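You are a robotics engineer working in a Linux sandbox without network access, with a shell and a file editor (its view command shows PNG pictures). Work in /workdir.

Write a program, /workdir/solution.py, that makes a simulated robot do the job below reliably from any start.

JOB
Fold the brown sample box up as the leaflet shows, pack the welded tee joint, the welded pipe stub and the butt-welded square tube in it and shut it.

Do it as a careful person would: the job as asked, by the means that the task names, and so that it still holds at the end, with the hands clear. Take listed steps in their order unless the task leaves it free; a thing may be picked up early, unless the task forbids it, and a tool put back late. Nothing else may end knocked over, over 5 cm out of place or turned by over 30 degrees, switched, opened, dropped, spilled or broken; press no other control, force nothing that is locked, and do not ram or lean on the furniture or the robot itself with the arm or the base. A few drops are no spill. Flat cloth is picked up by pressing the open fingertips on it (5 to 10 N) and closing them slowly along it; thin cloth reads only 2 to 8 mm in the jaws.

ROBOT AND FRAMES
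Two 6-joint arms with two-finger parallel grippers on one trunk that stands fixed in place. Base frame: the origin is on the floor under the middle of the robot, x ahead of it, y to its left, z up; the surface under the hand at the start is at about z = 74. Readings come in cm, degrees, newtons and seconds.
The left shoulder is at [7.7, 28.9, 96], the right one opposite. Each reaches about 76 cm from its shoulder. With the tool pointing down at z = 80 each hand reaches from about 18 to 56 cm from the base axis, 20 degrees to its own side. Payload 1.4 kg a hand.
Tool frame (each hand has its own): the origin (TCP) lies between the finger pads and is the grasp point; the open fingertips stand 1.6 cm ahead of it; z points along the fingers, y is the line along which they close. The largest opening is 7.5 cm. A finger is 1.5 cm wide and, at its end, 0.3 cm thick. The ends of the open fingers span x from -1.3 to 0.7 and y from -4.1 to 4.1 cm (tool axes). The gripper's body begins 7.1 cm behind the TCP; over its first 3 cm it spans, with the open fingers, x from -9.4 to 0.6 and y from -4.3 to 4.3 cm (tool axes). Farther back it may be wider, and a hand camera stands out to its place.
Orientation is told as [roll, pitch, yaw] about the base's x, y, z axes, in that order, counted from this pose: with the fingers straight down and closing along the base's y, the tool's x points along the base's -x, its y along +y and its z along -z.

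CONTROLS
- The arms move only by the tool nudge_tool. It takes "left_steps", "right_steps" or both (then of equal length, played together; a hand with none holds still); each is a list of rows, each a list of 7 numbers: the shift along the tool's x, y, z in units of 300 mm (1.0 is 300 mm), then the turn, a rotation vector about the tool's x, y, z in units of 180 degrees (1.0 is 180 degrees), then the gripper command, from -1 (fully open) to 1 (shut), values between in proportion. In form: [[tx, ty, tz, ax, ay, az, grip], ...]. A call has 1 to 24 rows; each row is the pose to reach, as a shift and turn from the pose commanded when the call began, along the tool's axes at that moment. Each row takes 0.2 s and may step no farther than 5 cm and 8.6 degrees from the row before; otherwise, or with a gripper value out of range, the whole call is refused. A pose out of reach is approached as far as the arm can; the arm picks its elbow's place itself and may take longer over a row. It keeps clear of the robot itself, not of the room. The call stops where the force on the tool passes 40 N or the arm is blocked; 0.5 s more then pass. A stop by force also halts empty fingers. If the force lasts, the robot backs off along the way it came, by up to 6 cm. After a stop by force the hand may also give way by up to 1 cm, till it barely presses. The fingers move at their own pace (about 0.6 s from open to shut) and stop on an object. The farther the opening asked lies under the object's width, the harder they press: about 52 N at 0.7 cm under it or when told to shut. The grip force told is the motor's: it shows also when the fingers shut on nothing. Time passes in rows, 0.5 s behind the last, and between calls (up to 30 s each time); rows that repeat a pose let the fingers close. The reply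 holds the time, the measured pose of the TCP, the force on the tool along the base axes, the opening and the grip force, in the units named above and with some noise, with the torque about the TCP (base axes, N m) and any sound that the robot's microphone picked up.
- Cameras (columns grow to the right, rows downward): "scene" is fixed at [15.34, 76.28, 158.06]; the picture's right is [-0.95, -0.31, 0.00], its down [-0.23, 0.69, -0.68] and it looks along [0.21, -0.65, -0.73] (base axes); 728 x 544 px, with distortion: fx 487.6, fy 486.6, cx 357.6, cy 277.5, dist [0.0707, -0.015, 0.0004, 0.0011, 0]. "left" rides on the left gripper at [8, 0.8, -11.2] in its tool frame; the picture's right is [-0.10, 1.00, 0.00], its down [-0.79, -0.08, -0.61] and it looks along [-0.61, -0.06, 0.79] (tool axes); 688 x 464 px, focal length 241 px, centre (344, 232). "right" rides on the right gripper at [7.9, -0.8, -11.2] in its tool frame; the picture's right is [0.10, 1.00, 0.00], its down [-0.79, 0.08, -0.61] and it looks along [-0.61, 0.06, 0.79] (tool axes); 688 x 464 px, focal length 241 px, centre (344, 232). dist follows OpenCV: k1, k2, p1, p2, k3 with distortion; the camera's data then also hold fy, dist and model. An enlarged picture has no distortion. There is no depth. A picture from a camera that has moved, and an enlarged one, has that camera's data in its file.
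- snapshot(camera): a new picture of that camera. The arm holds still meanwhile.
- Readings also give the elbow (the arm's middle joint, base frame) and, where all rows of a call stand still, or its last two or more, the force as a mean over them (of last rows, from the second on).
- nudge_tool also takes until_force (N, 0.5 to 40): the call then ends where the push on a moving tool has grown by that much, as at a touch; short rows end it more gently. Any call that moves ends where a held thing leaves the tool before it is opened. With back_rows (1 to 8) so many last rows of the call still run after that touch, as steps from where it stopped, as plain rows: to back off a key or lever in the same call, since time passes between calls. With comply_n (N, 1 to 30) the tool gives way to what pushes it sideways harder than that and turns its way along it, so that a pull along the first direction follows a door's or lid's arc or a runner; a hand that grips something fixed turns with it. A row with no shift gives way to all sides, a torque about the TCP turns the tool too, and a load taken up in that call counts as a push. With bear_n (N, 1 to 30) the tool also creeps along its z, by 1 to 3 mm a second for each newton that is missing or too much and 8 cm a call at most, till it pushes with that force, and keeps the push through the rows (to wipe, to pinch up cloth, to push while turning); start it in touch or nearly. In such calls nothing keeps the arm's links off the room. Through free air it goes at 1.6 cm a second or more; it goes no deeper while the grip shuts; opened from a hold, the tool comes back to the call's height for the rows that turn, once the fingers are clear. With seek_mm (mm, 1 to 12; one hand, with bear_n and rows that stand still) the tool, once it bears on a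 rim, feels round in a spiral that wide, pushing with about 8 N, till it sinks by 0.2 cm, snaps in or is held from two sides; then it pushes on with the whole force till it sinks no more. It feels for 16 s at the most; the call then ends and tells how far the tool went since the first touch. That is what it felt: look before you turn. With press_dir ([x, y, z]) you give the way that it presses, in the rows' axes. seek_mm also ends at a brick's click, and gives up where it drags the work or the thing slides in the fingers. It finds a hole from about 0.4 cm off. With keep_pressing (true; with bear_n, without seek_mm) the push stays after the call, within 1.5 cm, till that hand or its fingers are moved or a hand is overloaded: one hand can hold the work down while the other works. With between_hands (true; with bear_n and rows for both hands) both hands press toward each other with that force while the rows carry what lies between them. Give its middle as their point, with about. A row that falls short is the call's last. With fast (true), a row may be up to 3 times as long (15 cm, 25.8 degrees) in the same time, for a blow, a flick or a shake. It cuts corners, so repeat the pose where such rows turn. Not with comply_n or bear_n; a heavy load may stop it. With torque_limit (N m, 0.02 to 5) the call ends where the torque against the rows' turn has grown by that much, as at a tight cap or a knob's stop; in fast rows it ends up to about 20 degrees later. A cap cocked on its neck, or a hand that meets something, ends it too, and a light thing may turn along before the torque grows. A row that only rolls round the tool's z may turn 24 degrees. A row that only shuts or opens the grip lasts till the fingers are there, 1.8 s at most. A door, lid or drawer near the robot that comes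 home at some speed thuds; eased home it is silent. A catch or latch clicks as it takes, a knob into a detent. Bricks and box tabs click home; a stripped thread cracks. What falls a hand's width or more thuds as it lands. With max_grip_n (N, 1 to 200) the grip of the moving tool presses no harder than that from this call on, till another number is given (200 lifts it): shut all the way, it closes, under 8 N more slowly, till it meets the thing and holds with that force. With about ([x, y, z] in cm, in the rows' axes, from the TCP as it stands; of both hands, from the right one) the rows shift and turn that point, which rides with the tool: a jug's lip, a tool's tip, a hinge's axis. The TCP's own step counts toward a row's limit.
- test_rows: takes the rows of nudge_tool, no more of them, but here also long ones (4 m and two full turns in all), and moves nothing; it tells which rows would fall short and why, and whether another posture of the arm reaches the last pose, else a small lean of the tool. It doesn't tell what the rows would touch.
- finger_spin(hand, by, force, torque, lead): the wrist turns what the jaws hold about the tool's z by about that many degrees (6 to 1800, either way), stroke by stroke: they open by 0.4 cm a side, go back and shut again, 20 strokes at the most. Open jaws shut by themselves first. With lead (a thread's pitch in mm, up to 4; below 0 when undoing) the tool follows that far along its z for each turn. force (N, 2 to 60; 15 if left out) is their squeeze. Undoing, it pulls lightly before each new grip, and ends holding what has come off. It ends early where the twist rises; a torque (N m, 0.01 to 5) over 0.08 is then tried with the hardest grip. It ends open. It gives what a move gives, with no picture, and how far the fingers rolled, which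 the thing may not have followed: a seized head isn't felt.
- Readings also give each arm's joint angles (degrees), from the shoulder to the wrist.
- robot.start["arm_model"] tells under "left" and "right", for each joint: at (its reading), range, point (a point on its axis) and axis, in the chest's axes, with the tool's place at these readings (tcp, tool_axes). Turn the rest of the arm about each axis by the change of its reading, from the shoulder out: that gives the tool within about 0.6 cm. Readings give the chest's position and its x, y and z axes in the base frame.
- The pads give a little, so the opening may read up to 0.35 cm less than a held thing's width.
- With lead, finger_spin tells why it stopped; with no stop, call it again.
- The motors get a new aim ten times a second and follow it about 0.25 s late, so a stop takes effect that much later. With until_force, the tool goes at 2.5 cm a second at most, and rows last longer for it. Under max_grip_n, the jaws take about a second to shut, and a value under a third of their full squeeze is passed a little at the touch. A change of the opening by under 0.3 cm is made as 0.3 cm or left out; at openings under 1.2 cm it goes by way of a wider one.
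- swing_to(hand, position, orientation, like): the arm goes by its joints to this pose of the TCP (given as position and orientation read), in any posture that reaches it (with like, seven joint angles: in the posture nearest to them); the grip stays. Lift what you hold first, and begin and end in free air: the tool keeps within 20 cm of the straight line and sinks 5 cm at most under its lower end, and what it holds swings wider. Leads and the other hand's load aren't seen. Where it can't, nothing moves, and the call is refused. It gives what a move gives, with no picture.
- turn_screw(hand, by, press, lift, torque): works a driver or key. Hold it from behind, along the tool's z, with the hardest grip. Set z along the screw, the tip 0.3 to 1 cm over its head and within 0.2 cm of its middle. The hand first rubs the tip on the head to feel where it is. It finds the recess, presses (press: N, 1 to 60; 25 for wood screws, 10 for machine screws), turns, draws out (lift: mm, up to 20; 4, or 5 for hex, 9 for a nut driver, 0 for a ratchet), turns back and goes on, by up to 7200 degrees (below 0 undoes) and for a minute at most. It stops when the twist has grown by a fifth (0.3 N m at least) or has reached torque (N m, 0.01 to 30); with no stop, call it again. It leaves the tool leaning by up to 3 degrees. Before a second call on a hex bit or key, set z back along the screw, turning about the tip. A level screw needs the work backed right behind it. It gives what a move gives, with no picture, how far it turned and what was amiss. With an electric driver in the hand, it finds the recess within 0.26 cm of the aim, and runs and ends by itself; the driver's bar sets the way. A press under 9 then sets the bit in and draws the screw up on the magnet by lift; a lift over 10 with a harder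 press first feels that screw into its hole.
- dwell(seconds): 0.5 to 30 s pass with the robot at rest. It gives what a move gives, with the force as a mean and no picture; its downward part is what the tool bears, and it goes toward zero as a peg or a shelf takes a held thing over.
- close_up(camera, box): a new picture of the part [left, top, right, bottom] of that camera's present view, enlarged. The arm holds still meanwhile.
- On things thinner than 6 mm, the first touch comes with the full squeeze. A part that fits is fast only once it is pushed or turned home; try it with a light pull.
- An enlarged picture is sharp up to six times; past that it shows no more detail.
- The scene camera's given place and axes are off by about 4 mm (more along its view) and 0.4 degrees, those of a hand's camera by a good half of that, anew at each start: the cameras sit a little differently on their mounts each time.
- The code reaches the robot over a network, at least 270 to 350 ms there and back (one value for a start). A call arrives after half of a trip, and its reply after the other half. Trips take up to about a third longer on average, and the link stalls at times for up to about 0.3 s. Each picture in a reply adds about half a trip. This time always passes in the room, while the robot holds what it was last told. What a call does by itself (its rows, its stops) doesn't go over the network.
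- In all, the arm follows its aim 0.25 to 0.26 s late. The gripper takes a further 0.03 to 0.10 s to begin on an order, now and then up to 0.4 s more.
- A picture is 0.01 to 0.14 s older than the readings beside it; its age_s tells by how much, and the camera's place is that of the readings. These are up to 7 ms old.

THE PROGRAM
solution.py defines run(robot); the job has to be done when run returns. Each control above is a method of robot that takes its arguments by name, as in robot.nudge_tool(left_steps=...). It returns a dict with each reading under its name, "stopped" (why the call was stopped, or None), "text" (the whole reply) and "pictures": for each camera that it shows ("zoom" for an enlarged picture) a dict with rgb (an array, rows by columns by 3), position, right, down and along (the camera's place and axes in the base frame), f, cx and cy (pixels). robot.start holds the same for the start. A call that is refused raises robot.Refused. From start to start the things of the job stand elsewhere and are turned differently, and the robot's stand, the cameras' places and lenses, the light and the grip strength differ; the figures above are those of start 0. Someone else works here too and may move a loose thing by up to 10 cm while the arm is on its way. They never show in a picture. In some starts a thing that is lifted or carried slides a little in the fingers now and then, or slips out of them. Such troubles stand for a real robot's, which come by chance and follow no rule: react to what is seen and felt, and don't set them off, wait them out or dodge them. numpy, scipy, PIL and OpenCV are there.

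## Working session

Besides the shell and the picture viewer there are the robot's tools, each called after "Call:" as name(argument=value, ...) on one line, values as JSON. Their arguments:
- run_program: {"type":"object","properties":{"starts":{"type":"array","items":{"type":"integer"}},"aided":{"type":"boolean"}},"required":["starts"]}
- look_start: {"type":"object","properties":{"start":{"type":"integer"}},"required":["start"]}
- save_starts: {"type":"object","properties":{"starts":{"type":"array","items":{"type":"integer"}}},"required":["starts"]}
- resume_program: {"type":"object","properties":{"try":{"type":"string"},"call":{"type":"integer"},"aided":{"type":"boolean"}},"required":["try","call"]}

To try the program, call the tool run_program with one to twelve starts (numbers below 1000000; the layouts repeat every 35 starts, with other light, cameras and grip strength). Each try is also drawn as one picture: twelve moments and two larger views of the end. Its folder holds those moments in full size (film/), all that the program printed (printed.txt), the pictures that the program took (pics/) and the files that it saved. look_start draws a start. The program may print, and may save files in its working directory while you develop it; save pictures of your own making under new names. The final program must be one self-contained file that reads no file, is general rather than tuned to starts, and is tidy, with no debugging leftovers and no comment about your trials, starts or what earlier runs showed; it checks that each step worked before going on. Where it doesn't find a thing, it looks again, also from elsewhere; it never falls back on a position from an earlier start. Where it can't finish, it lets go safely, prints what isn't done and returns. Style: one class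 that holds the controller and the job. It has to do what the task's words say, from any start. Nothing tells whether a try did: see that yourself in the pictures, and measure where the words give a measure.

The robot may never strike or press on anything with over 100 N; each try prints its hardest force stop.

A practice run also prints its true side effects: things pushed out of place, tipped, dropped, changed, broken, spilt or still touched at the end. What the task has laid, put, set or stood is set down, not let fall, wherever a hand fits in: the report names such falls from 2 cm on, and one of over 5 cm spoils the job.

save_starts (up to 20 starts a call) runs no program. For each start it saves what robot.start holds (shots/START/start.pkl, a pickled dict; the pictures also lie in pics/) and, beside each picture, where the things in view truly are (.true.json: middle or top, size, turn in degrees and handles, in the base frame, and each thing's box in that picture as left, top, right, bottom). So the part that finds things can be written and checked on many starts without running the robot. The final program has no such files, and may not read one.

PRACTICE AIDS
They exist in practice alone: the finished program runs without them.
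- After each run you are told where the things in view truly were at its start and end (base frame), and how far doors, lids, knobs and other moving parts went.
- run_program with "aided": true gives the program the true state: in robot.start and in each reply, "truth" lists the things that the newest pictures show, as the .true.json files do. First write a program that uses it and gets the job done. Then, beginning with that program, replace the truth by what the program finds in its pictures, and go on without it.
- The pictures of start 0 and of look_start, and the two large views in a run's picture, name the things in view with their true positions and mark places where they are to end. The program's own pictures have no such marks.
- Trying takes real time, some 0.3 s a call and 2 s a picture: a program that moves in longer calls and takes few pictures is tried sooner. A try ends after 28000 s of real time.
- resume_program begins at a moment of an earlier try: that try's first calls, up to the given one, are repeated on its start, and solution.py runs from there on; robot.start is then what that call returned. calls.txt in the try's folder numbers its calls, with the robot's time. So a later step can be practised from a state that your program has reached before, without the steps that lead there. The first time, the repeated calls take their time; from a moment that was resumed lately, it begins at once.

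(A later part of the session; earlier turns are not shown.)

```bash
cd /workdir; cat src/i_pack.py src/j_job.py dev/harness.py dev/dry.py dev/dryall.py dev/replay.py dev/build.py
```

```text
    # ------------------------------------------------------------------ the samples

    def in_box_axes(self, centre):
        return rot(Z, -self.state[BOX[2]])[:2, :2] @ (centre - self.state[BOX[:2]])

    def see_samples(self, view, expected=None):
        """Note the samples in a picture. One that is expected under the hand may have tipped over."""
        def unclaimed(part, others):
            return all(np.linalg.norm(part.centre - other.centre) > 3 for other in others)

        patches = [fits for fits in self.find_samples(view) if all(
            np.linalg.norm(self.in_box_axes(fits['pipe stub'].centre) - place) > 3.5 for place in self.packed.values())]
        found = [max(fits.values(), key=lambda part: part.match) for fits in patches]
        found = {part.kind: part for part in sorted(found, key=lambda part: part.match)
                 if part.match > .7 and part.kind not in self.packed}
        if expected and expected not in found:
            others = [part for kind, part in (self.parts | found).items() if kind != expected]
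            for part in sorted((fits[expected] for fits in patches), key=lambda part: part.match):
                below = np.linalg.norm(part.centre - self.point(view['name'])[:2]) < 12
                if below and part.match > .45 and unclaimed(part, others):
                    found[expected] = part
        self.parts = {kind: part for kind, part in self.parts.items() if unclaimed(part, found.values())}
        for kind, part in found.items():
            if (abs(self.in_box_axes(part.centre)) > [9.5, 8]).any() or self.angle('front wall') < 80:
                self.parts[kind] = part
            elif kind not in self.parts:
                self.packed[kind] = self.in_box_axes(part.centre)

    def loose_samples(self):
        """Find the samples that are not packed yet: from afar first, then from over the bench."""
        def missing():
            return [kind for kind in SAMPLES if kind not in self.parts and kind not in self.packed]

        if not missing():
            return list(self.parts)
        for hand in HANDS:
            self.park(hand)
        self.see_samples(self.close_up(prism(product((self.bench_edge, 72), (self.bench_end + 5, 8)), 3) + TABLE * Z))
        for heading, joints in product((15, 45, -10, 70), ((12, 100, 48), (25, 85, 40), (0, 115, 57))):
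            if missing():
                self.travel('right', self.pose_for('right', (heading, *joints, 90, 0))[:2], OPEN)
                self.see_samples(self.snapshot('right'))
        self.note('stock')
        if missing():
            raise Trouble(f'the {missing()[0]} is not seen')
        return list(self.parts)

    def ways_to_take(self, part, hands, leans):
        """Grips across a sample; the tool may lean along it and across it."""
        turns = range(0, 360, 30) if part.kind == 'pipe stub' else (0, 180)
        for hand, turn, (along, across) in product(hands, turns, leans):
            heading = rot(Z, part.yaw + turn) @ X
            R = rot(heading, across) @ self.leaning(heading, along)
            p = vec(*part.centre, TABLE + 1.1)
            yield SimpleNamespace(hand=hand, part=part, lean=(along, across), poses=[(p, R), (p + 7 * Z, R)],
                                  cost=np.hypot(along, 1.5 * across) / 8, tag=(turn, along, across))

    @staticmethod
    def leaning(heading, along):
        return tool_axes(-Z * cos(along) - heading * sin(along), heading)

    def best_here(self, ways):
        score, _, way, _ = self.best(self.state[BOX][None], [0], lambda: ways)
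        return score, way

    def pick_up(self, kind, hands, leans):
        """Hover over a sample until it is seen under the fingers, and take it. Returns the way taken."""
        for _ in range(4):
            part = self.parts[kind]
            score, way = self.best_here(self.ways_to_take(part, hands, leans))
            if score + way.cost < -1:
                raise Trouble(f'the {kind} is out of reach')
            hand, (p, R) = way.hand, way.poses[0]
            self.park(OTHER[hand])
            self.travel(hand, self.aim(hand, p + 7 * Z, R, PAD), OPEN)
            self.parts.pop(kind)
            self.see_samples(self.snapshot(hand), kind)
            if kind not in self.parts:
                raise Trouble(f'the {kind} is not where it was')
            shift = self.parts[kind].centre - part.centre
            turn = wrap(self.parts[kind].yaw - part.yaw, 180) * (kind != 'pipe stub')
            self.note('hover', hand, kind, str(way.tag), shift, turn, self.parts[kind].match)
            if np.linalg.norm(shift) < 1.5 and abs(turn) < 8:
                break
        p, R = p + vec(*shift, 0), rot(Z, turn) @ R
        near = self.aim(hand, p + 2.5 * Z, R, PAD)
        self.move({hand: [near]}, hold=1)
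        self.settle(hand, near)
        self.move({hand: [self.aim(hand, p, R, PAD)]}, step=1, hold=1)
        self.set_jaws(hand, 0, max_grip_n=200); self.note('taken', hand, self.point(hand, PAD) - p)
        del self.parts[kind]
        self.load = hand, kind
        if self.width(hand) < .24:
            raise Trouble(f'the {kind} was missed')
        return way

    def put_down(self, hand, kind, p, R):
        """Lower a sample until it rests on what is under it, and let go."""
        near = self.aim(hand, p + 1.8 * Z, R, PAD)
        self.move({hand: [near]}, step=1.5, hold=1)
        self.settle(hand, near)
        self.touch_down(hand, p, R, PAD, 4); self.note('put', hand, self.point(hand, PAD) - p)
        self.load = None
        self.let_go(hand, min(OPEN, self.width(hand) + 1.5), 7)
        self.see_samples(self.snapshot(hand), kind)

    def awkward_samples(self):
        """Those that lie in the way of the folding, or that no upright hand can take."""
        return [kind for kind in self.loose_samples()
                if self.parts[kind].centre[1] > -15 and self.angle('front wall') < 80
                or self.best_here(self.ways_to_take(self.parts[kind], ['right'], [(0, 0)]))[0] < 3]

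    def move_aside(self, kinds):
        """Lay the nearest of these samples on a free and handy spot to the right of the box."""
        def ways():
            rim = self.rim()[:, :2]
            for x, y, turn in product(np.arange(self.bench_edge + 6, 50, 3), range(-33, -16, 3), range(90, 271, 30)):
                p, R = vec(x, y, TABLE + 1.1), self.leaning(rot(Z, turn) @ X, take.lean[0])
                crowded = max(0, 6.5 - self.clearance(p[None])[0], 9 - np.linalg.norm(rim - p[:2], axis=1).min())
                yield SimpleNamespace(hand=take.hand, poses=[(p, R), (p + 5 * Z, R)], turn=turn,
                                      cost=2 * crowded + np.linalg.norm(p[:2] - (42, -26)) / 10 + abs(turn - 180) / 90)

        kind = min(kinds, key=lambda kind: self.parts[kind].centre[0])
        take = self.pick_up(kind, ['right'], list(product((0, 12, 22, 32), (-30, -15, 0, 15, 30))))
        put = self.best_here(ways())[1]
        p, R = put.poses[0]
        self.travel(put.hand, self.aim(put.hand, p + 2.5 * Z, R, PAD), floor=3.5)
        self.put_down(put.hand, kind, p, R)
        self.parts.setdefault(kind, SimpleNamespace(kind=kind, centre=p[:2], yaw=put.turn))

    def pack(self, kinds):
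        """Lay the nearest of these samples lengthwise in its lane of the box, or where else there is room."""
        def room(spot):
            return min([5.3] + [np.linalg.norm((spot - place) * [1, .7]) for place in self.packed.values()])

        def ways():
            for camera, along in ((-1, 0), (1, 0), (-1, 12), (-1, 24)):
                score, _ = self.best_here(self.ways_to_take(self.parts[kind], ['right'], [(along, 0)]))
                R = self.leaning(camera * self.frames()[0][0] @ Y, along)
                yield SimpleNamespace(hand='right', along=along, R=R, cost=9 - score, tag=(camera, along),
                                      poses=[(self.on('base', *spot, height), R) for height in (1.25, 9)])

        awkward = self.awkward_samples()
        if awkward:
            return self.move_aside(awkward)
        kind = max(kinds, key=lambda kind: self.parts[kind].centre[1])
        spot = max([vec(LANES[kind], 0)] + [vec(u, v) for v in (0, -2.5, 2.5) for u in LANES.values()], key=room)
        put = self.choose(ways)
        hand = put.hand
        self.pick_up(kind, [hand], [(put.along, 0)])
        self.approach(hand, self.aim(hand, *put.poses[1], PAD), floor=3.5)
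        self.put_down(hand, kind, self.on('base', *spot, 1.25), put.R)
        if kind not in self.parts:
            self.packed.setdefault(kind, spot)

    # ------------------------------------------------------------------ the job

    def get_bearings(self):
        """Find the flat box, the bench and what stands on it."""
        views = [self.view(name, self.robot.start['pictures'][name]) for name in ('scene', *HANDS)]
        for view in views[1:]:
            self.find_fingertips(view)
        found = self.find_blank(views)
        for hand in HANDS:
            self.park(hand)
        views = [self.snapshot(name) for name in ('scene', *HANDS)]
        if not (found or self.find_blank(views)):
            raise Trouble('the flat box is not seen')
        self.map_bench(views)

    def withdraw(self):
        """Set down what is carried, open both hands and take them clear."""
        self.command = {hand: self.reading(hand) for hand in HANDS}
        (carrier, kind), self.load = self.load or (None, None), None
        if carrier and self.width(carrier) > .2:
            p, R = self.tool(carrier)
            self.move({carrier: [self.aim(carrier, vec(*p[:2], TABLE + .5), R, PAD)]}, step=.7, until_force=15)
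        for hand in HANDS:
            if self.point(hand)[2] < TABLE + 24 and not self.parked(hand):
                self.set_jaws(hand, min(OPEN, self.width(hand) + 2), max_grip_n=200)
                self.lift_off(hand, max(3, TABLE + 8 - self.point(hand)[2]))
        if carrier:
            self.set_jaws(carrier, OPEN)
            self.see_samples(self.snapshot(carrier), kind)
        for hand in HANDS * 2:
            try:
                self.park(hand)
            except Trouble:
                self.move({hand: [(self.command[hand][0] + vec(0, 5 * SIGN[hand], 3), self.command[hand][1])]})

    def achieve(self, task, left_to_do, action, creases=()):
        """Work at a task until nothing of it is left; after a mishap, withdraw and look afresh.

        `left_to_do` is told how many degrees short a fold may be: that grows with the attempts.
        """
        self.task, confused, fewest, vain = task, False, np.inf, 0
        while vain < ATTEMPTS:
            vain += 1
            try:
                if confused:
                    self.withdraw()
                    self.moved(2, {name: (self.angle(name), 30) for name in creases})
                    self.look(self.front_hand())
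                    confused = False
                names = left_to_do(3 * max(0, vain - 2))
                if not names:
                    self.mark(task)
                    return
                if len(names) < fewest:
                    fewest, vain = len(names), 1
                action(names)
            except (Trouble, self.robot.Refused) as trouble:
                print(f'{task}: {trouble}')
                confused = True
        raise Trouble('no attempt worked')

    def short_of(self, least):
        """The test for creases that have to stand at these angles at least."""
        return lambda slack: [name for name, angle in least.items() if self.angle(name) < angle - slack]

    def fold(self, task, least, action):
        self.achieve(task, self.short_of(least), action, least)

    def pair(self, name, least):
        return {f'{side} {name}': least for side in HANDS}

    def steps_of_job(self):
        yield lambda: self.achieve('move the samples aside', lambda _: self.awkward_samples(), self.move_aside)
        yield lambda: self.fold('fold the sides up', self.pair('side', 77),
                                lambda names: self.fold_flap(names, 82, (120, 143), 30))
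        yield lambda: self.fold('fold in the front ears', self.pair('front ear', 79),
                                lambda names: self.fold_ear(names, 152, 12))
        yield lambda: self.fold('fold in the back ears', self.pair('back ear', 83),
                                lambda names: self.fold_ear(names, 157, 25))
        yield lambda: self.fold('roll the front wall', {'front wall': 86, 'wall top': 80, 'inner wall': 80},
                                lambda _: self.fold_front())
        yield lambda: self.fold('fold up the lid wings', self.pair('lid wing', 78),
                                lambda names: self.fold_flap(names, 83, (120, 146, 154), 20))
        yield lambda: self.fold('fold up the lid flap', {'lid flap': 55},
                                lambda names: self.fold_flap(names, 0, (122,), 8))
        yield lambda: self.fold('raise the back wall', {'back wall': 33, 'lid': -20}, lambda _: self.raise_back())
        yield lambda: self.achieve('pack the samples', lambda _: self.loose_samples(), self.pack)
        yield lambda: self.fold('shut the lid', {'back wall': 84, 'lid': 86}, lambda _: self.shut_lid())

    def run(self):
        try:
            self.get_bearings()
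            for step in self.steps_of_job():
                step()
        except (Trouble, self.robot.Refused) as trouble:
            print(f'Not done, from this step on: {self.task} ({trouble})')
        self.withdraw()
import sys,pickle,os,time,json; sys.path.insert(0,'/workdir/dev')
import runpy; runpy.run_path('/workdir/dev/build.py')
from job import *
import job
np.set_printoptions(precision=2,suppress=True,linewidth=200)
SHORT={n:''.join(w[0] for w in n.split()).upper() for n in NAMES}
VERBOSE,FIX=False,True
DRY=bool(os.environ.get('DRY'))
class Dev(BoxPacker):
    def __init__(s,robot,resume=None):
        s.n=0; s.T={}; s.k=0; s.log=[]
        if resume:
            run,name=resume
            if not os.path.exists(f'/workdir/runs/{run}/mark_{name}.pkl'):
                V,d=pickle.load(open(f'/workdir/runs/{run}/view_{name:03d}.pkl','rb')); s.__dict__.update(d); s.edges=s.edge_samples(); s.reply=s.reply|{'pictures':{}}
                s.scene={**pickle.load(open(f"/workdir/shots/{int(run.split('start')[1])%35}/start.pkl",'rb'))['pictures']['scene'],'name':'scene'} if 'scene' not in d else d['scene']
                BoxPacker.track(s,[s.view(v['name'],v) for v in V])
            else: s.__dict__.update(pickle.load(open(f'/workdir/runs/{run}/mark_{name}.pkl','rb')))
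            s.packed=dict(s.packed); s.robot=robot; s.log=[]; s.clicks=getattr(s,'clicks',0); s.edges=s.edge_samples()
            if DRY: robot.resume(s)
        else: super().__init__(robot)
        s.take(robot.start)
    def take(s,r):
        for t in r.get('truth') or []: s.T[t['name'].replace('brown sample box ','')]=t
    def mark(s,name):
        print('MARK',name,'call',s.n,'t',s.reply['t'])
        if DRY: return
        pickle.dump({k:v for k,v in s.__dict__.items() if k not in('robot','log')}|{'reply':s.reply|{'pictures':{}}},open(f'mark_{s.n}.pkl','wb'))
    def call(s,name,**k):
        if s.n>s.cap and not DRY: raise TimeoutError
        s.n+=1; r=super().call(name,**k); s.take(r)
        if r.get('stopped'): print('STOPPED',s.n,r['stopped'][:70])
        for l in r.get('text','').split('\n'):
            if l and not l.startswith(('t:','left_','right_','chest','left joints','right joints','taken','stop')) and 'its own' not in l: print('NOTE',s.n,l[:200])
        return r
    def move(s,ways,step=3.,turn=7.,hold=0,**k):
        P={h:s.rows(h,w,step,turn) for h,w in ways.items()}; n=max(map(len,P.values()))
        cur={h:(P[h]+P[h][-1:]*n)[:n] if h in P else [(*s.command[h],s.jaws[h])]*n for h in HANDS}
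        B={h:[s.body(h,*x) for x in cur[h][::2]+cur[h][-1:]] for h in HANDS}
        g=min(s.gap(a,b) for a,b in zip(*B.values())); m=min(s.freedom(h,p,R) for h in P for p,R,_ in P[h])
        pl=min((np.linalg.norm(np.maximum(0,np.maximum(vec(-15,-43,86)-b[:-9,:3],b[:-9,:3]-vec(15,43,92))),axis=1)-b[:-9,3]).min() for h in P for b in B[h])
        if g<.5 or m<1 or pl<1: print(f'WARN call {s.n+1} gap {g:.1f} joint {m:.0f} plat {pl:.1f}')
        return super().move(ways,step,turn,hold,**k)
    def aim(s,hand,point,R,at=TIP,push=None): return super().aim(hand,point,R,at,None if DRY else push)
    def truth(s):
        b=s.T.get('brown sample box')
        if not b: return ''
        return ' '.join(f"{SHORT[n]}={s.T[n]['now']:.0f}" for n in NAMES[1:] if n in s.T and abs(s.T[n]['now'])>=1.5 and (s.show is None or SHORT[n] in s.show))+f" |{b['centre'][0]},{b['centre'][1]},{b['yaw']:.0f}"+(f" tilt {b['tilt']} z{b['centre'][2]}" if b['tilt'] else '')
    def est(s): return ' '.join(f"{SHORT[n]}={s.angle(n):.0f}" for n in NAMES[1:] if abs(s.angle(n))>=1.5)+' |%.1f,%.1f,%.1f'%tuple(s.state[BOX])
    def note(s,tag,hand=None,*more):
        if DRY and not tag.startswith('cho'): return
        o=f"w{s.width(hand):.2f} g{s.reply[hand+'_gripper_force']:.0f} F{np.round(s.reply[hand+'_force']).astype(int)}" if hand else ''
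        if hand and s.tips:
            p,R=s.tool(hand); B,t=(x[0] for x in s.frames())
            o+=' tips '+' '.join(str(np.round((p+R@(PAD+Y*k*s.width(hand)/2)-t)@B+[0,0,.15],1)) for k in(-1,1))+' z'+str(np.round(R[:,2]@B,2))
        print(f'[{s.n}] {tag}',o,*[np.round(m,2) if not isinstance(m,str) else m for m in more],*(() if tag.startswith('cho') else ('T:',s.truth())))
    def overlay(s,view,tag=''):
        cam=s.camera(view); im=view['rgb'].copy(); e,px,_,_,on=s.visible_edges(cam,s.frames(),s.edges)
        for p,o in zip(px,on): cv2.circle(im,(int(p[0]),int(p[1])),1,(255,0,0) if o else (0,255,0),-1)
        cv2.putText(im,tag,(4,18),0,.6,(255,255,0),2); return im[...,::-1]
    def errors(s):
        b=s.T.get('brown sample box')
        if not b or not hasattr(s,'gauge'): return np.zeros(3),{}
        d=s.state[BOX]-s.gauge-np.r_[b['centre'][:2],b['yaw']]; d[2]=wrap(d[2])
        return d,{n:s.angle(n)-s.T[n]['now'] for n in NAMES[1:] if n in s.T}
    def track(s,views):
        if DRY: return [100]*len(views)
        pickle.dump(([{k:x for k,x in v.items() if k not in('light','tone')} for v in views],{k:v for k,v in s.__dict__.items() if k not in('robot','log','scene')}|{'scene':s.scene|{'rgb':np.zeros(s.scene['rgb'].shape[:2]+(0,))},'reply':s.reply|{'pictures':0}}),open(f'view_{s.n:03d}.pkl','wb'))
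        t=time.process_time(); m=super().track(views); t=time.process_time()-t; d,e=s.errors()
        cv2.imwrite(f'ov_{s.n:03d}.png',np.hstack([cv2.resize(i,(i.shape[1]*464//i.shape[0],464)) for i in (s.overlay(v,f'{s.n}') for v in views)]))
        bad=abs(d[:2]).max()>.9 or abs(d[2])>2.5 or any(abs(x)>9 for x in e.values())
        if bad or VERBOSE: print(f'[{s.n}] look {list(map(int,m))}',np.round(d,1),*[f'{SHORT[n]}{x:+.0f}' for n,x in e.items() if abs(x)>2.5],'BAD'*int(bad))
        if bad and FIX: s.cheat()
        return m
    def peek(s,hand):
        if s.peeking and not DRY: s.call('snapshot',camera=hand)
    cap=900; peeking=False; show=None; tips=False
    def cheat(s,box=True,spread=2.):
        "take angles (and a rough box pose) from the truth"
        if DRY: return
        for n in NAMES[1:]:
            if n in s.T: s.expect(CREASE[n],spread if abs(s.T[n]['now'])>1 else .3,s.T[n]['now'])
        b=s.T['brown sample box']
        if box: s.expect(BOX,[.4,.4,1],np.r_[b['centre'][:2],b['yaw']]+s.gauge)
    def find_blank(s,V):
        if DRY: s.V0=V
        ok=super().find_blank(V); b=s.T.get('brown sample box')
        if b: s.gauge=(s.state[BOX]-np.r_[b['centre'][:2],b['yaw']])*[1,1,0]
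        return ok
    def moved(s,by,creases=None):
        if DRY:
            s.clicks=2
            creases={n:((88 if a>60 and n.split()[-1] in('side','ear','wing','lid') else a),.1) for n,(a,_) in (creases or {}).items()}
            if s.task=='shut the lid' and 'lid flap' in creases: creases['lid']=(90,.1)
        super().moved(by,creases)
    def find_samples(s,view):
        if not DRY: return super().find_samples(view)
        if not hasattr(s,'world'): s.world={k:SimpleNamespace(kind=k,centre=np.array(t['centre'][:2]),yaw=t['yaw'],match=.9) for k in SAMPLES for n,t in s.T.items() if k in n}
        return [{j:SimpleNamespace(**{**p.__dict__,'kind':j,'match':.9*(j==k)}) for j in SAMPLES} for k,p in s.world.items()]
    def put_down(s,hand,kind,p,R):
        if DRY: s.world[kind]=SimpleNamespace(kind=kind,centre=p[:2],yaw=atan2(R[1,0],R[0,0]),match=.9)
        super().put_down(hand,kind,p,R)
        s.note('placed',None,kind,'seen' if kind in s.parts or kind in s.packed else 'NOT SEEN',*[str(t['centre'])+str(t['tilt']) for n,t in s.T.items() if kind in n])
    def map_bench(s,V):
        if DRY: V=s.V0
        super().map_bench(V)
    def go(s,first=0,last=99):
        import traceback
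        if not DRY: job.ATTEMPTS=4
        if first==0: s.get_bearings()
        for st in list(s.steps_of_job())[first:last+1]:
            try: st()
            except (Trouble,s.robot.Refused) as t:
                print('NOT DONE',s.task,t); s.withdraw()
                if DRY: return
            except TimeoutError: print('OUT OF CALLS'); return
            except Exception:
                print('CRASH',s.task,traceback.format_exc()); s.withdraw()
        s.withdraw(); s.show=None; s.call('snapshot',camera='scene'); s.note('END')
class Mock:
    class Refused(Exception): pass
    def __init__(s,n):
        s.start=pickle.load(open(f'/workdir/shots/{n%35}/start.pkl','rb')); T={}
        for c in ['scene','left','right']:
            for t in json.load(open(f'/workdir/shots/{n%35}/pics/000_{c}.true.json'))['things']: T[t['name']]=t
        s.start['truth']=list(T.values()); s.r=dict(s.start); s.r['text']=''
        s.c={h:(np.array(s.start[h+'_position']),Rotation.from_euler('xyz',s.start[h+'_orientation'],degrees=True).as_matrix()@DOWN) for h in HANDS}
    def resume(s,b):
        s.c=dict(b.command); s.start=dict(s.start,truth=[]); s.r={**b.reply,'truth':[],'text':'','stopped':None,'pictures':s.r['pictures']}
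    def nudge_tool(s,**k):
        for h in HANDS:
            if h+'_steps' in k:
                r=np.array(k[h+'_steps'][-1]); p,R=s.c[h]; s.c[h]=(p+R@r[:3]*30,R@rot(r[3:6]*180)); s.r[h+'_gripper_width']=max(.25,3.75*(1-r[6]))
                s.r[h+'_position']=list(s.c[h][0]); s.r[h+'_orientation']=list(Rotation.from_matrix(s.c[h][1]@DOWN).as_euler('xyz',degrees=True))
        return dict(s.r)
    def snapshot(s,camera): return dict(s.r)
    def close_up(s,camera,box): return {**s.r,'pictures':{**s.r['pictures'],'zoom':s.r['pictures'][camera]}}
    def dwell(s,seconds): return dict(s.r)
import os,sys,runpy; os.environ['DRY']='1'; sys.path.insert(0,'/workdir/dev')
import harness
os.makedirs('/tmp/dry',exist_ok=True); os.chdir('/tmp/dry')
runpy.run_path('/workdir/solution.py')['run'](harness.Mock(int(sys.argv[1])))
"""dry run of the whole job on several layouts: compact report"""
import os,sys,io,contextlib,re,traceback; os.environ['DRY']='1'; os.environ['OMP_NUM_THREADS']='1'; os.environ['OPENBLAS_NUM_THREADS']='1'; sys.path.insert(0,'/workdir/dev')
import harness
from multiprocessing import Pool
os.makedirs('/tmp/dry',exist_ok=True); os.chdir('/tmp/dry')
def one(n):
    o=io.StringIO()
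    with contextlib.redirect_stdout(o):
        try: b=harness.Dev(harness.Mock(n)); b.go()
        except Exception: print('CRASH',traceback.format_exc()[-300:].replace('\n',' '))
    t=o.getvalue(); open(f'{n}.txt','w').write(t); L=t.split('\n')
    sc=[float(l.split()[-1]) for l in L if '] chose' in l]
    warn=[l[10:] for l in L if l.startswith('WARN')]
    other=sorted({l[:70] for l in L if l and not l.startswith(('[','MARK','WARN'))})
    return f"{n}: calls {b.n} slides {t.count('] choose')-t.count('] chose')} low {[round(s,1) for s in sc if s<3]} warns {len(warn)} {warn[:2]} {other}"
if __name__=='__main__':
    for r in Pool(2).imap(one,list(map(int,sys.argv[1:])) or range(35)): print(r,flush=True)
"""replay saved looks: python3 dev/replay.py RUN [N...]"""
import sys,glob; sys.path.insert(0,'/workdir/dev')
from harness import *
run=sys.argv[1]; fs=sorted(glob.glob(f'/workdir/runs/{run}*/view_*.pkl'))
if sys.argv[2:]: fs=[f for f in fs if int(f[-7:-4]) in map(int,sys.argv[2:])]
ims=[]
for f in fs:
    V,d=pickle.load(open(f,'rb')); b=Dev.__new__(Dev); b.__dict__.update(d); b.edges=b.edge_samples()
    V=[b.view(v['name'],v) for v in V]; t=time.process_time(); m=BoxPacker.track(b,V); t=time.process_time()-t; e,a=b.errors()
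    print(f[-7:-4],list(map(int,m)),f'{t:.1f}s',np.round(e,1),*[f'{SHORT[n]}{x:+.0f}' for n,x in a.items() if abs(x)>2.5])
    ims.append(np.hstack([cv2.resize(i,(i.shape[1]*464//i.shape[0],464)) for i in (b.overlay(v,f[-7:-4]) for v in V)]))
w=max(x.shape[1] for x in ims[-3:]); cv2.imwrite('/tmp/a.png',np.vstack([np.pad(x,((0,0),(0,w-x.shape[1]),(0,0))) for x in ims[-3:]]))
"""concatenate src/*.py -> dev/job.py"""
import glob,os
new=''.join(open(f).read() for f in sorted(glob.glob('/workdir/src/*.py')))
if not os.path.exists('/workdir/dev/job.py') or open('/workdir/dev/job.py').read()!=new:
    t=f'/workdir/dev/job.{os.getpid()}'; open(t,'w').write(new); os.replace(t,'/workdir/dev/job.py')
```

```bash
cd /workdir; ls runs | tail -8; grep -n "MARK" runs/092_start39/printed.txt; sed -n '/MARK fold up the lid wings/,$p' runs/092_start39/printed.txt | cut -c1-230 | head -80
```

```text
091_start58
091_start65
091_start66
091_start67
092_start39
092_start48
092_start62
092_start67
10:MARK move the samples aside call 41 t 69.3
43:MARK fold the sides up call 142 t 358.5
58:MARK fold in the front ears call 182 t 472.3
69:MARK fold in the back ears call 208 t 580.3
78:MARK held call 228 t 625.5
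81:MARK raised call 241 t 647.5
94:MARK rolled call 254 t 671.0
105:MARK roll the front wall call 271 t 705.9
137:MARK fold up the lid wings call 374 t 958.8
146:MARK fold up the lid flap call 398 t 1010.7
167:MARK raise the back wall call 451 t 1145.0
188:MARK pack the samples call 505 t 1246.9
197:MARK over call 523 t 1285.4
232:MARK over call 586 t 1426.8
MARK fold up the lid wings call 374 t 958.8
[374] choose  9.0 [36.85  7.22 -6.36]
[374] chose  left ('lid flap', 0, -1, 122) None 9.0
[382] closed w5.62 g14 F[ 2  7 21] T: FW=90 WT=88 IW=91 LS=89 LFE=90 LBE=93 LLW=91 RS=89 RFE=90 RBE=93 RLW=85 |37.3,7.4,-6
[383] rolled w4.02 g0 F[-4  2 11] T: FW=90 WT=88 IW=91 LF=17 LS=89 LFE=90 LBE=92 LLW=91 RS=89 RFE=90 RBE=93 RLW=85 |37.2,7.1,-6
[386] broken  T: FW=90 WT=88 IW=91 LF=17 LS=89 LFE=90 LBE=92 LLW=91 RS=89 RFE=90 RBE=93 RLW=85 |37.2,7.0,-6
[391] grabbed w0.34 g10 F[2 2 3] 0.96 T: FW=90 WT=88 IW=91 LF=81 LS=89 LFE=90 LBE=92 LLW=90 RS=89 RFE=90 RBE=93 RLW=85 |37.2,6.9,-7
[393] top w0.29 g7 F[-1  0  2] T: FW=90 WT=88 IW=91 LF=118 LS=89 LFE=90 LBE=92 LLW=90 RS=89 RFE=90 RBE=93 RLW=85 |37.0,6.3,-6
[398] swung  T: FW=90 WT=88 IW=91 LF=69 LS=89 LFE=90 LBE=92 LLW=90 RS=89 RFE=90 RBE=93 RLW=85 |37.1,6.5,-6
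MARK fold up the lid flap call 398 t 1010.7
[398] choose  4.39 [ 39.   7. -14.]
[403] pinched w0.21 g58 F[ 1 -2  0] T: FW=90 WT=88 IW=91 LF=69 LS=89 LFE=90 LBE=92 LLW=90 RS=89 RFE=90 RBE=93 RLW=85 |37.0,6.6,-6 tilt 2 z74.4
[408] slid  T: FW=90 WT=88 IW=91 LF=69 LS=89 LFE=90 LBE=92 LLW=90 RS=89 RFE=90 RBE=93 RLW=85 |38.9,7.1,-14
[408] choose  7.56 [ 38.42   6.93 -13.72]
[408] chose  left ('left lid wing', -1, -20, 55) (-1, 20, 28) 7.56
[416] held w0.00 g44 F[ 3  2 10] T: FW=90 WT=88 IW=91 LF=69 LS=89 LFE=90 LBE=92 LLW=90 RS=89 RFE=90 RBE=93 RLW=85 |38.9,7.1,-14
[421] pinched w0.21 g58 F[ 1  1 -1] T: FW=90 WT=88 IW=91 LF=69 LS=89 LFE=90 LBE=92 LLW=87 RS=89 RFE=90 RBE=93 RLW=85 |38.9,7.1,-14
[422] up w0.21 g58 F[ 1  1 -5] T: FW=90 WT=88 IW=91 BW=54 LF=69 LS=89 LFE=90 LBE=92 LLW=87 RS=89 RFE=90 RBE=93 RLW=85 |38.8,7.1,-13
[429] lifted  T: FW=90 WT=88 IW=91 BW=21 L=-2 LF=69 LS=89 LFE=90 LBE=92 LLW=87 RS=89 RFE=90 RBE=93 RLW=85 |38.8,7.1,-13
[429] choose  7.9 [ 38.39   7.03 -13.37]
[429] chose  left (0, -1, 22) (-1, 0, 28) 7.9
[437] held w0.00 g44 F[ 2  0 13] T: FW=90 WT=88 IW=91 BW=21 L=-2 LF=69 LS=89 LFE=90 LBE=92 LLW=87 RS=89 RFE=90 RBE=93 RLW=85 |38.8,7.1,-13
[441] lid w7.50 g0 F[0 0 1] T: FW=90 WT=88 IW=91 BW=21 L=-2 LF=69 LS=89 LFE=90 LBE=92 LLW=87 RS=89 RFE=90 RBE=93 RLW=85 |38.8,7.1,-13
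[442] lid w7.50 g0 F[1 3 0] T: FW=90 WT=88 IW=91 BW=23 LF=69 LS=89 LFE=90 LBE=92 LLW=87 RS=89 RFE=90 RBE=93 RLW=85 |38.8,7.1,-13
[444] lid w7.50 g0 F[-5  5 -2] T: FW=90 WT=88 IW=91 BW=84 L=9 LF=60 LS=89 LFE=90 LBE=92 LLW=87 RS=89 RFE=90 RBE=93 RLW=85 |38.8,7.1,-13
[445] upright w7.50 g0 F[-2  1  0] T: FW=90 WT=88 IW=92 BW=84 L=9 LF=60 LS=89 LFE=90 LBE=92 LLW=87 RS=89 RFE=90 RBE=93 RLW=85 |38.8,7.1,-13
[446] lid w7.50 g0 F[-2 -1  0] T: FW=90 WT=88 IW=92 BW=51 L=2 LF=60 LS=89 LFE=90 LBE=92 LLW=87 RS=89 RFE=90 RBE=93 RLW=85 |38.8,7.1,-13
[447] lid w7.50 g0 F[-3  0  0] T: FW=90 WT=88 IW=92 BW=37 LF=60 LS=89 LFE=90 LBE=92 LLW=87 RS=89 RFE=90 RBE=93 RLW=85 |38.8,7.1,-13
[448] lid w7.50 g0 F[5 0 2] T: FW=90 WT=88 IW=92 BW=37 LF=60 LS=89 LFE=90 LBE=92 LLW=87 RS=89 RFE=90 RBE=93 RLW=85 |38.8,7.1,-13
[451] raised  T: FW=90 WT=88 IW=92 BW=37 LF=60 LS=89 LFE=90 LBE=92 LLW=87 RS=89 RFE=90 RBE=93 RLW=85 |38.8,7.1,-13
MARK raise the back wall call 451 t 1145.0
[451] choose  7.5 [ 38.47   7.27 -13.26]
[451] chose  right (-1, 12) None 7.5
[454] hover w7.50 g0 F[0 1 1] tee joint (0, 12, 0) [-0.02 -0.34] 0.0 0.75 T: FW=90 WT=88 IW=92 BW=37 LF=60 LS=89 LFE=90 LBE=92 LLW=87 RS=89 RFE=90 RBE=93 RLW=85 |38.8,7.1,-13
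[458] taken w0.42 g58 F[ 0 -1  2] [-0.32  0.03  0.1 ] T: FW=90 WT=88 IW=92 BW=37 LF=60 LS=89 LFE=90 LBE=92 LLW=87 RS=89 RFE=90 RBE=93 RLW=85 |38.8,7.1,-13
[466] put w0.42 g58 F[3 1 4] [-0.51  0.04  0.4 ] T: FW=90 WT=88 IW=92 BW=37 LF=60 LS=89 LFE=90 LBE=92 LLW=87 RS=89 RFE=90 RBE=93 RLW=85 |38.8,7.2,-13
[469] placed  tee joint seen [33.0, 8.7, 75.6]0 T: FW=90 WT=88 IW=92 BW=37 LF=60 LS=89 LFE=90 LBE=92 LLW=87 RS=89 RFE=90 RBE=93 RLW=85 |38.8,7.2,-13
[469] choose  7.5 [ 38.47   7.29 -13.21]
[469] chose  right (-1, 12) None 7.5
[472] hover w7.50 g0 F[1 1 0] pipe stub (30, 12, 0) [-0.2  -0.49] -0.0 0.97 T: FW=90 WT=88 IW=92 BW=37 LF=60 LS=89 LFE=90 LBE=92 LLW=87 RS=89 RFE=90 RBE=93 RLW=85 |38.8,7.2,-13
[476] taken w2.90 g58 F[-1 -1  1] [-0.27  0.05  0.04] T: FW=90 WT=88 IW=92 BW=37 LF=60 LS=89 LFE=90 LBE=92 LLW=87 RS=89 RFE=90 RBE=93 RLW=85 |38.8,7.2,-13
[480] look [170, 94] [ 0.2  0.1 -0.2] FW-3 LF+7 LLW+3 RBE+9 BAD
[484] put w2.90 g58 F[1 1 4] [-0.59  0.02  0.01] T: FW=90 WT=88 IW=92 BW=37 LF=60 LS=89 LFE=90 LBE=92 LLW=87 RS=89 RFE=90 RBE=93 RLW=85 |38.8,7.2,-13
[487] placed  pipe stub NOT SEEN [38.1, 7.2, 75.6]0 T: FW=90 WT=88 IW=92 BW=37 LF=60 LS=89 LFE=90 LBE=92 LLW=87 RS=89 RFE=90 RBE=93 RLW=85 |38.8,7.2,-13
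[487] choose  6.0 [ 38.26   7.24 -13.  ]
[487] chose  right (-1, 24) None 6.0
[489] hover w7.50 g0 F[2 0 0] square tube (180, 24, 0) [-4.74  7.67] -0.6 0.56 T: FW=90 WT=88 IW=92 BW=37 LF=60 LS=89 LFE=90 LBE=92 LLW=87 RS=89 RFE=90 RBE=93 RLW=85 |38.8,7.2,-13
[491] hover w7.50 g0 F[2 0 0] square tube (0, 24, 0) [0.41 0.14] -0.6 0.88 T: FW=90 WT=88 IW=92 BW=37 LF=60 LS=89 LFE=90 LBE=92 LLW=87 RS=89 RFE=90 RBE=93 RLW=85 |38.8,7.2,-13
[495] taken w2.41 g58 F[1 0 1] [-0.33  0.1   0.04] T: FW=90 WT=88 IW=92 BW=37 LF=60 LS=89 LFE=90 LBE=92 LLW=87 RS=89 RFE=90 RBE=93 RLW=85 |38.8,7.2,-13
[502] put w2.41 g58 F[ 0 -1  3] [-0.38  0.09  0.1 ] T: FW=90 WT=88 IW=92 BW=37 LF=60 LS=89 LFE=90 LBE=92 LLW=87 RS=89 RFE=90 RBE=93 RLW=84 |38.8,7.2,-13
[505] placed  square tube NOT SEEN [43.1, 5.4, 75.5]0 T: FW=90 WT=88 IW=92 BW=37 LF=60 LS=89 LFE=90 LBE=92 LLW=87 RS=89 RFE=90 RBE=93 RLW=84 |38.8,7.2,-13
MARK pack the samples call 505 t 1246.9
[505] choose  7.9 [ 38.39   7.16 -13.14]
[505] chose  left (0, -1, 22) 0 7.9
[512] held w7.47 g0 F[ 3 -1  9] T: FW=90 WT=88 IW=92 BW=37 LF=60 LS=89 LFE=90 LBE=92 LLW=87 RS=89 RFE=90 RBE=93 RLW=84 |38.8,7.2,-13
[516] lid w7.50 g0 F[1 1 1] tips [-0.1 20.  11. ] [-0.  27.5 10.6] z[ 0.38 -0.05 -0.93] T: FW=90 WT=88 IW=92 BW=37 LF=60 LS=89 LFE=90 LBE=92 LLW=87 RS=89 RFE=90 RBE=93 RLW=84 |38.8,7.2,-13
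[517] lid w7.50 g0 F[2 1 1] tips [-0.2 18.2 11. ] [-0.1 25.6 10.4] z[ 0.37 -0.07 -0.93] T: FW=90 WT=88 IW=92 BW=37 LF=61 LS=89 LFE=90 LBE=92 LLW=87 RS=89 RFE=90 RBE=93 RLW=84 |38.7,6.9,-13
[518] lid w7.50 g0 F[-2  3 -1] tips [-0.2  1.1 18.7] [-0.1  8.6 18.6] z[ 0.37 -0.02 -0.93] T: FW=90 WT=88 IW=92 BW=37 L=6 LF=57 LS=89 LFE=90 LBE=92 LLW=87 RS=89 RFE=90 RBE=93 RLW=84 |38.7,6.9,-13
[519] lid w7.50 g0 F[-1  2  1] tips [-0.2 -5.9 16.8] [-0.1  1.6 16.5] z[ 0.37 -0.04 -0.93] T: FW=90 WT=88 IW=92 BW=37 L=32 LF=57 LS=89 LFE=90 LBE=92 LLW=87 RS=89 RFE=90 RBE=93 RLW=84 |38.6,6.7,-13
[523] looked  T: FW=90 WT=88 IW=92 BW=90 L=32 LF=57 LS=89 LFE=90 LBE=92 LLW=87 RS=89 RFE=90 RBE=93 RLW=84 |38.6,6.7,-13
MARK over call 523 t 1285.4
[525] lid w7.50 g1 F[-2  4  4] tips [-0.3 -8.7 14.2] [-0.2 -1.3 13.6] z[ 0.37 -0.07 -0.93] T: FW=90 WT=88 IW=92 BW=90 L=52 LF=55 LS=89 LFE=90 LBE=92 LLW=87 RS=89 RFE=90 RBE=93 RLW=87 |38.6,6.6,-13
[526] lid w6.08 g1 F[-4  6  0] tips [-0.3 -7.9 13. ] [-0.2 -1.9 12.7] z[ 0.37 -0.04 -0.93] T: FW=90 WT=88 IW=92 BW=90 L=57 LF=71 LS=89 LFE=90 LBE=92 LLW=87 RS=89 RFE=90 RBE=93 RLW=87 |38.6,6.6,-13
[527] lid w5.49 g0 F[-5  5  0] tips [-0.2 -8.2 11.7] [-0.2 -2.7 12.2] z[ 0.37  0.09 -0.92] T: FW=90 WT=88 IW=92 BW=90 L=61 LF=74 LS=89 LFE=90 LBE=92 LLW=87 RS=89 RFE=90 RBE=93 RLW=87 |38.6,6.5,-13
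[528] lid w4.42 g0 F[0 0 1] tips [-0.  -7.9 10.1] [ 0.  -3.7 11.4] z[ 0.38  0.26 -0.89] T: FW=90 WT=88 IW=92 BW=90 L=67 LF=82 LS=89 LFE=90 LBE=92 LLW=87 RS=89 RFE=90 RBE=93 RLW=87 |38.6,6.5,-13
[529] lid w4.15 g1 F[0 0 4] tips [ 0.1 -8.3  8. ] [ 0.1 -4.6  9.9] z[ 0.39  0.42 -0.82] T: FW=90 WT=88 IW=92 BW=90 L=75 LF=84 LS=89 LFE=90 LBE=92 LLW=88 RS=89 RFE=90 RBE=93 RLW=88 |38.6,6.5,-13
[530] lid w4.25 g3 F[-3  2 10] tips [ 0.1 -8.4  7.7] [ 0.1 -4.8  9.9] z[ 0.41  0.46 -0.79] T: FW=90 WT=88 IW=92 BW=90 L=76 LF=81 LS=89 LFE=90 LBE=92 LLW=88 RS=89 RFE=90 RBE=93 RLW=88 |38.6,6.6,-13
[531] lid w4.85 g0 F[0 2 1] tips [ 0.1 -9.2  7.2] [ 0.1 -4.4  7.5] z[ 0.38  0.06 -0.92] T: FW=90 WT=87 IW=92 BW=90 L=84 LF=52 LS=89 LFE=90 LBE=92 LLW=88 RS=89 RFE=90 RBE=93 RLW=88 |38.7,7.1,-13
[532] lid w7.50 g0 F[ 2 -1  3] tips [  0.  -11.3   7.9] [ 0.  -3.8  7.2] z[ 0.38 -0.08 -0.92] T: FW=90 WT=87 IW=92 BW=90 L=85 LF=48 LS=89 LFE=90 LBE=92 LLW=88 RS=89 RFE=90 RBE=93 RLW=88 |38.7,7.1,-13
[533] lid w7.49 g0 F[-3  2 13] tips [ -0.1 -11.    7.6] [-0.1 -3.6  6.4] z[ 0.38 -0.15 -0.91] T: FW=90 WT=87 IW=92 BW=90 L=89 LF=4 LS=89 LFE=90 LBE=92 LLW=88 RS=89 RFE=90 RBE=93 RLW=88 |38.7,7.1,-13
[537] look [82, 43] [ 0.1 -0.1 -0.1] LF+61 RLW-3 BAD
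[537] end  T: FW=90 WT=87 IW=92 BW=84 L=65 LF=27 LS=89 LFE=90 LBE=92 LLW=88 RS=89 RFE=90 RBE=93 RLW=87 |38.7,7.1,-13
[537] choose  1.29 [ 38.16   7.14 -13.  ]
[537] chose  left (3, -1, 22) 2 1.29
[542] look [0, 135] [ 0.  -0.1  0.1] BW+45 L+24 LBE+4 RBE+4 BAD
[545] held w7.47 g0 F[4 0 9] tips [  5.4 -10.5   0.3] [ -2.1 -10.5   0.4] z[ 0.    0.54 -0.84] T: FW=90 WT=87 IW=92 BW=38 L=40 LF=29 LS=89 LFE=90 LBE=88 LLW=88 RS=89 RFE=90 RBE=88 RLW=86 |38.8,7.2,-13
[549] lid w7.50 g0 F[4 0 2] tips [-3.1 10.1 17.4] [-3.1 17.6 17.4] z[ 0.38 -0.01 -0.93] T: FW=90 WT=87 IW=92 BW=38 L=40 LF=29 LS=89 LFE=90 LBE=88 LLW=88 RS=89 RFE=90 RBE=88 RLW=86 |38.8,7.2,-13
[550] lid w7.50 g0 F[-2  1  0] tips [-3.2  8.7 17.3] [-3.2 16.2 17.2] z[ 0.37 -0.01 -0.93] T: FW=90 WT=87 IW=92 BW=38 L=40 LF=29 LS=89 LFE=90 LBE=88 LLW=88 RS=89 RFE=90 RBE=88 RLW=86 |38.8,7.2,-13
[551] lid w7.50 g0 F[-2  8  6] tips [-3.2 -4.5 16.5] [-3.3  3.  17.1] z[ 0.39  0.08 -0.92] T: FW=90 WT=87 IW=92 BW=38 L=58 LF=29 LS=89 LFE=90 LBE=88 LLW=88 RS=89 RFE=90 RBE=88 RLW=86 |38.8,6.8,-12
[552] lid w7.50 g0 F[ 2  3 11] tips [-3.2 -4.8 16.4] [-3.3  2.7 17. ] z[ 0.39  0.07 -0.92] T: FW=90 WT=87 IW=92 BW=38 L=58 LF=29 LS=89 LFE=90 LBE=88 LLW=88 RS=89 RFE=90 RBE=88 RLW=86 |38.8,6.8,-12
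```

```bash
cd /workdir; cat runs/082*/printed.txt | cut -c1-230 | head -50; grep -n "1246.9\|1246.8\|1247.0" runs/092_start39/calls.txt | cut -c1-200; sed -n 1,12p runs/092_start39/calls.txt | cut -c1-160
```

```text
[473] choose  4.85 [ 33.  16. -14.]
[480] pinched w0.21 g52 F[-2  2  0] T: BW=34 L=-2 LF=70 LLW=88 RLW=83 |31.5,9.7,-7
[485] choose  8.75 [ 33.2   15.41 -13.49]
[485] chose  left (0, -1) 0 8.75
[493] held w7.45 g0 F[ 2  0 10] T: BW=34 L=-2 LF=70 LLW=88 RLW=83 |33.9,15.0,-14
[497] shut w7.50 g0 F[1 1 0] tips [-0.1 18.5 10.6] [-0.1 26.  10.6] z[-0. -0. -1.] T: BW=37 LF=70 LLW=88 RLW=83 |33.9,15.0,-14
[498] shut w7.50 g0 F[ 1  1 -1] tips [-0.2 11.6 16. ] [-0.1 19.1 16. ] z[-0. -0. -1.] T: BW=59 L=3 LF=70 LLW=88 RLW=83 |33.9,14.9,-14
[499] shut w7.50 g0 F[-1  1  0] tips [-0.2  2.8 18.2] [-0.2 10.3 18.1] z[-0.01 -0.02 -1.  ] T: BW=80 L=6 LF=70 LLW=88 RLW=83 |33.9,14.9,-14
[500] shut w7.50 g0 F[-1  2  0] tips [-0.2 -2.1 18.1] [-0.2  5.4 17.9] z[ 0.   -0.02 -1.  ] T: BW=90 L=10 LF=70 LLW=88 RLW=83 |33.7,14.2,-14
[501] shut w7.50 g0 F[-4  4  1] tips [-0.2 -5.6 16.6] [-0.2  1.9 16.4] z[-0.   -0.03 -1.  ] T: BW=91 L=28 LF=70 LLW=88 RLW=83 |33.7,14.2,-14
[505] looked  T: BW=90 L=28 LF=70 LLW=88 RLW=83 |33.7,14.2,-14
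MARK over call 505 t 1159.2
[506] shut w7.50 g0 F[4 0 0] tips [-0.2 -7.6 14.1] [-0.2 -0.1 14.6] z[ 0.    0.06 -1.  ] T: BW=91 L=42 LF=70 LLW=88 RLW=85 |33.7,13.7,-14
[508] shut w7.50 g0 F[1 0 1] tips [-0.1 -8.9 11.6] [-0.1 -1.5 12.8] z[-0.    0.16 -0.99] T: BW=91 L=53 LF=70 LLW=88 RLW=87 |33.7,13.7,-14
[510] shut w7.50 g0 F[-4  4  2] tips [-0.2 -9.4  8.3] [-0.2 -2.4 11. ] z[-0.    0.37 -0.93] T: BW=91 L=63 LF=70 LLW=88 RLW=87 |33.7,13.7,-14
[512] shut w4.41 g20 F[-1  2 10] tips [-0.7 -3.4 11.4] [-0.6  0.3 13.8] z[ 0.01  0.54 -0.84] T: BW=81 L=54 LF=119 LLW=88 RLW=86 |33.3,13.7,-16
STOPPED 514 stopped in row 2 (left hand): the held thing left the tool; the comman
[515] shut w4.18 g2 F[-6  8  3] tips [-0.3 -7.   6.8] [-0.3 -3.3  8.7] z[-0.01  0.46 -0.89] T: BW=90 L=74 LF=128 LLW=88 RLW=88 |33.4,13.3,-15
[517] shut w4.20 g3 F[-6  6  2] tips [-0.3 -7.2  4.9] [-0.3 -3.6  7. ] z[-0.02  0.52 -0.85] T: BW=90 L=83 LF=127 LLW=88 RLW=88 |33.4,13.3,-15
[519] shut w4.62 g6 F[ 3 -4  3] tips [-0.2 -7.9  5.6] [-0.2 -3.5  7.1] z[ 0.    0.33 -0.94] T: BW=90 L=83 LF=117 LLW=88 RLW=88 |33.4,13.3,-15
[521] shut w4.86 g1 F[-3  2  2] tips [-0.1 -8.5  6.7] [-0.1 -3.7  7.2] z[-0.    0.09 -1.  ] T: BW=89 L=84 LF=95 LLW=88 RLW=88 |33.3,13.3,-15
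[523] shut w7.49 g0 F[ 4 -2  1] tips [ -0.2 -11.3   6.9] [-0.2 -3.8  6.2] z[-0.01 -0.09 -1.  ] T: BW=90 L=88 LF=92 LLW=88 RLW=88 |33.3,13.3,-15
[525] shut w7.47 g0 F[ 4 -2 10] tips [ -0.1 -11.1   6.5] [-0.2 -3.7  5.3] z[-0.   -0.16 -0.99] T: BW=90 L=92 LF=88 LLW=88 RLW=88 |33.3,13.3,-15
[527] off  T: BW=90 L=92 LF=88 LLW=88 RLW=88 |33.3,13.3,-15
[530] end  T: BW=90 L=92 LF=88 LLW=88 RLW=88 |33.3,13.3,-15
MARK shut call 530 t 1207.0
504:504 1246.9 s nudge_tool
1 6.5 s nudge_tool
2 8.5 s nudge_tool
3 10.7 s nudge_tool
4 11.1 s snapshot
5 11.6 s snapshot
6 12.1 s snapshot
7 12.6 s close_up
8 15.7 s nudge_tool
9 16.1 s snapshot
10 18.4 s nudge_tool
11 18.7 s snapshot
12 21.4 s nudge_tool
```

```bash
cd /workdir; sed -n 500,508p runs/092_start39/calls.txt; for s in 62 48 67; do grep -n "MARK" runs/092_start$s/printed.txt | tail -5; done; cat > solution.py <<'E'
import time
def run(robot):
    print(time.strftime('%H:%M:%S'), robot.start['t'])
E
```

```text
500 1240.2 s nudge_tool
501 1242.2 s nudge_tool
502 1243.8 s nudge_tool
503 1245.5 s nudge_tool
504 1246.9 s nudge_tool
505 1247.3 s snapshot
506 1252.9 s nudge_tool
507 1258.0 s nudge_tool
508 1258.3 s close_up
205:MARK raise the back wall call 513 t 1258.5
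232:MARK over call 581 t 1388.8
263:MARK over call 624 t 1494.4
291:MARK over call 665 t 1589.3
303:MARK shut the lid call 680 t 1624.9
114:MARK roll the front wall call 334 t 839.7
161:MARK fold up the lid wings call 475 t 1177.3
170:MARK fold up the lid flap call 499 t 1231.3
190:MARK raise the back wall call 543 t 1352.9
210:MARK over call 595 t 1447.5
130:MARK fold up the lid flap call 345 t 873.5
181:MARK pack the samples call 494 t 1205.0
195:MARK over call 528 t 1280.1
222:MARK over call 562 t 1354.0
264:MARK over call 617 t 1479.7
```

Call:
resume_program(try="092_start39", call=25)

```text
start 39: the program ran to its end; ended at 44 s after 0 calls; force stops 0; side effects: none; picture: runs/093_start39/film.png
truly, at the start (base frame, cm): brown sample box middle [39.6, 5.4, 74.1], turned -14.0 degrees; welded tee joint middle [52.7, -20.7, 75.3], turned -139.0 degrees; brown sample box inside top [39.6, 5.6, 74.3], turned -14.0 degrees; welded pipe stub middle [39.6, -27.1, 75.3], turned 174.0 degrees; butt-welded square tube middle [56.2, -36.1, 75.2], turned -174.0 degrees; brown sample box left side middle [27.1, 8.6, 74.1], turned to 0.0 degrees (shut 90.0, open 0.0); brown sample box left front ear middle [24.4, -2.3, 74.1], turned to -0.0 degrees (shut 90.0, open 0.0); brown sample box front wall middle [36.7, -5.5, 74.1], turned to -0.0 degrees (shut 90.0, open 0.0); brown sample box wall top middle [36.0, -8.4, 74.1], turned to -0.0 degrees (shut 90.0, open 0.0); brown sample box left back ear middle [30.0, 19.5, 74.1], turned to 0.0 degrees (shut 90.0, open 0.0); brown sample box inner wall middle [35.2, -11.3, 74.1], turned to -0.0 degrees (shut 90.0, open 0.0); brown sample box back wall middle [42.4, 16.4, 74.1], turned to -0.0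 degrees (shut 90.0, open 0.0); brown sample box right side middle [52.0, 2.2, 74.1], turned to 0.0 degrees (shut 90.0, open 0.0); brown sample box right front ear middle [49.1, -8.7, 74.1], turned to -0.0 degrees (shut 90.0, open 0.0); brown sample box left lid wing middle [33.8, 30.1, 74.1], turned to 0.0 degrees (shut 90.0, open 0.0); brown sample box right back ear middle [54.8, 13.1, 74.1], turned to 0.0 degrees (shut 90.0, open 0.0)
truly, at the end (base frame, cm): brown sample box middle [39.6, 5.4, 74.1], turned -14.0 degrees; welded tee joint middle [29.4, -23.7, 75.3], turned 121.0 degrees; brown sample box inside top [39.6, 5.6, 74.3], turned -14.0 degrees; welded pipe stub middle [39.6, -27.1, 75.3], turned 174.0 degrees; butt-welded square tube middle [56.2, -36.1, 75.2], turned -174.0 degrees; brown sample box inner wall middle [35.2, -11.3, 74.1], turned to -0.0 degrees (shut 90.0, open 0.0); brown sample box wall top middle [36.0, -8.4, 74.1], turned to -0.0 degrees (shut 90.0, open 0.0); brown sample box front wall middle [36.7, -5.5, 74.1], turned to -0.0 degrees (shut 90.0, open 0.0); brown sample box left front ear middle [24.4, -2.3, 74.1], turned to -0.0 degrees (shut 90.0, open 0.0); brown sample box right front ear middle [49.1, -8.7, 74.1], turned to -0.0 degrees (shut 90.0, open 0.0); brown sample box left side middle [27.1, 8.6, 74.1], turned to 0.0 degrees (shut 90.0, open 0.0); brown sample box right side middle [52.0, 2.2, 74.1], turned to 0.0 degrees (shut 90.0, open 0.0); brown sample box back wall middle [42.4, 16.4, 74.1], turned to -0.0 degrees (shut 90.0, open 0.0); brown sample box left back ear middle [30.0, 19.5, 74.1], turned to 0.0 degrees (shut 90.0, open 0.0); brown sample box right back ear middle [54.8, 13.1, 74.1], turned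 to 0.0 degrees (shut 90.0, open 0.0)
truly, parts that move: brown sample box left side turns from 90 (shut) to 0 (open) degrees: 0 at the start, 0 to 0 on the way, 0 at the end; brown sample box left front ear turns from 90 (shut) to 0 (open) degrees: -0 at the start, -0 to -0 on the way, -0 at the end; brown sample box front wall turns from 90 (shut) to 0 (open) degrees: -0 at the start, -0 to -0 on the way, -0 at the end; brown sample box wall top turns from 90 (shut) to 0 (open) degrees: -0 at the start, -0 to -0 on the way, -0 at the end; brown sample box left back ear turns from 90 (shut) to 0 (open) degrees: 0 at the start, 0 to 0 on the way, 0 at the end; brown sample box inner wall turns from 90 (shut) to 0 (open) degrees: -0 at the start, -0 to -0 on the way, -0 at the end; brown sample box back wall turns from 90 (shut) to 0 (open) degrees: -0 at the start, -0 to -0 on the way, -0 at the end; brown sample box right side turns from 90 (shut) to 0 (open) degrees: 0 at the start, 0 to 0 on the way, 0 at the end
21:33:35 44.2
```

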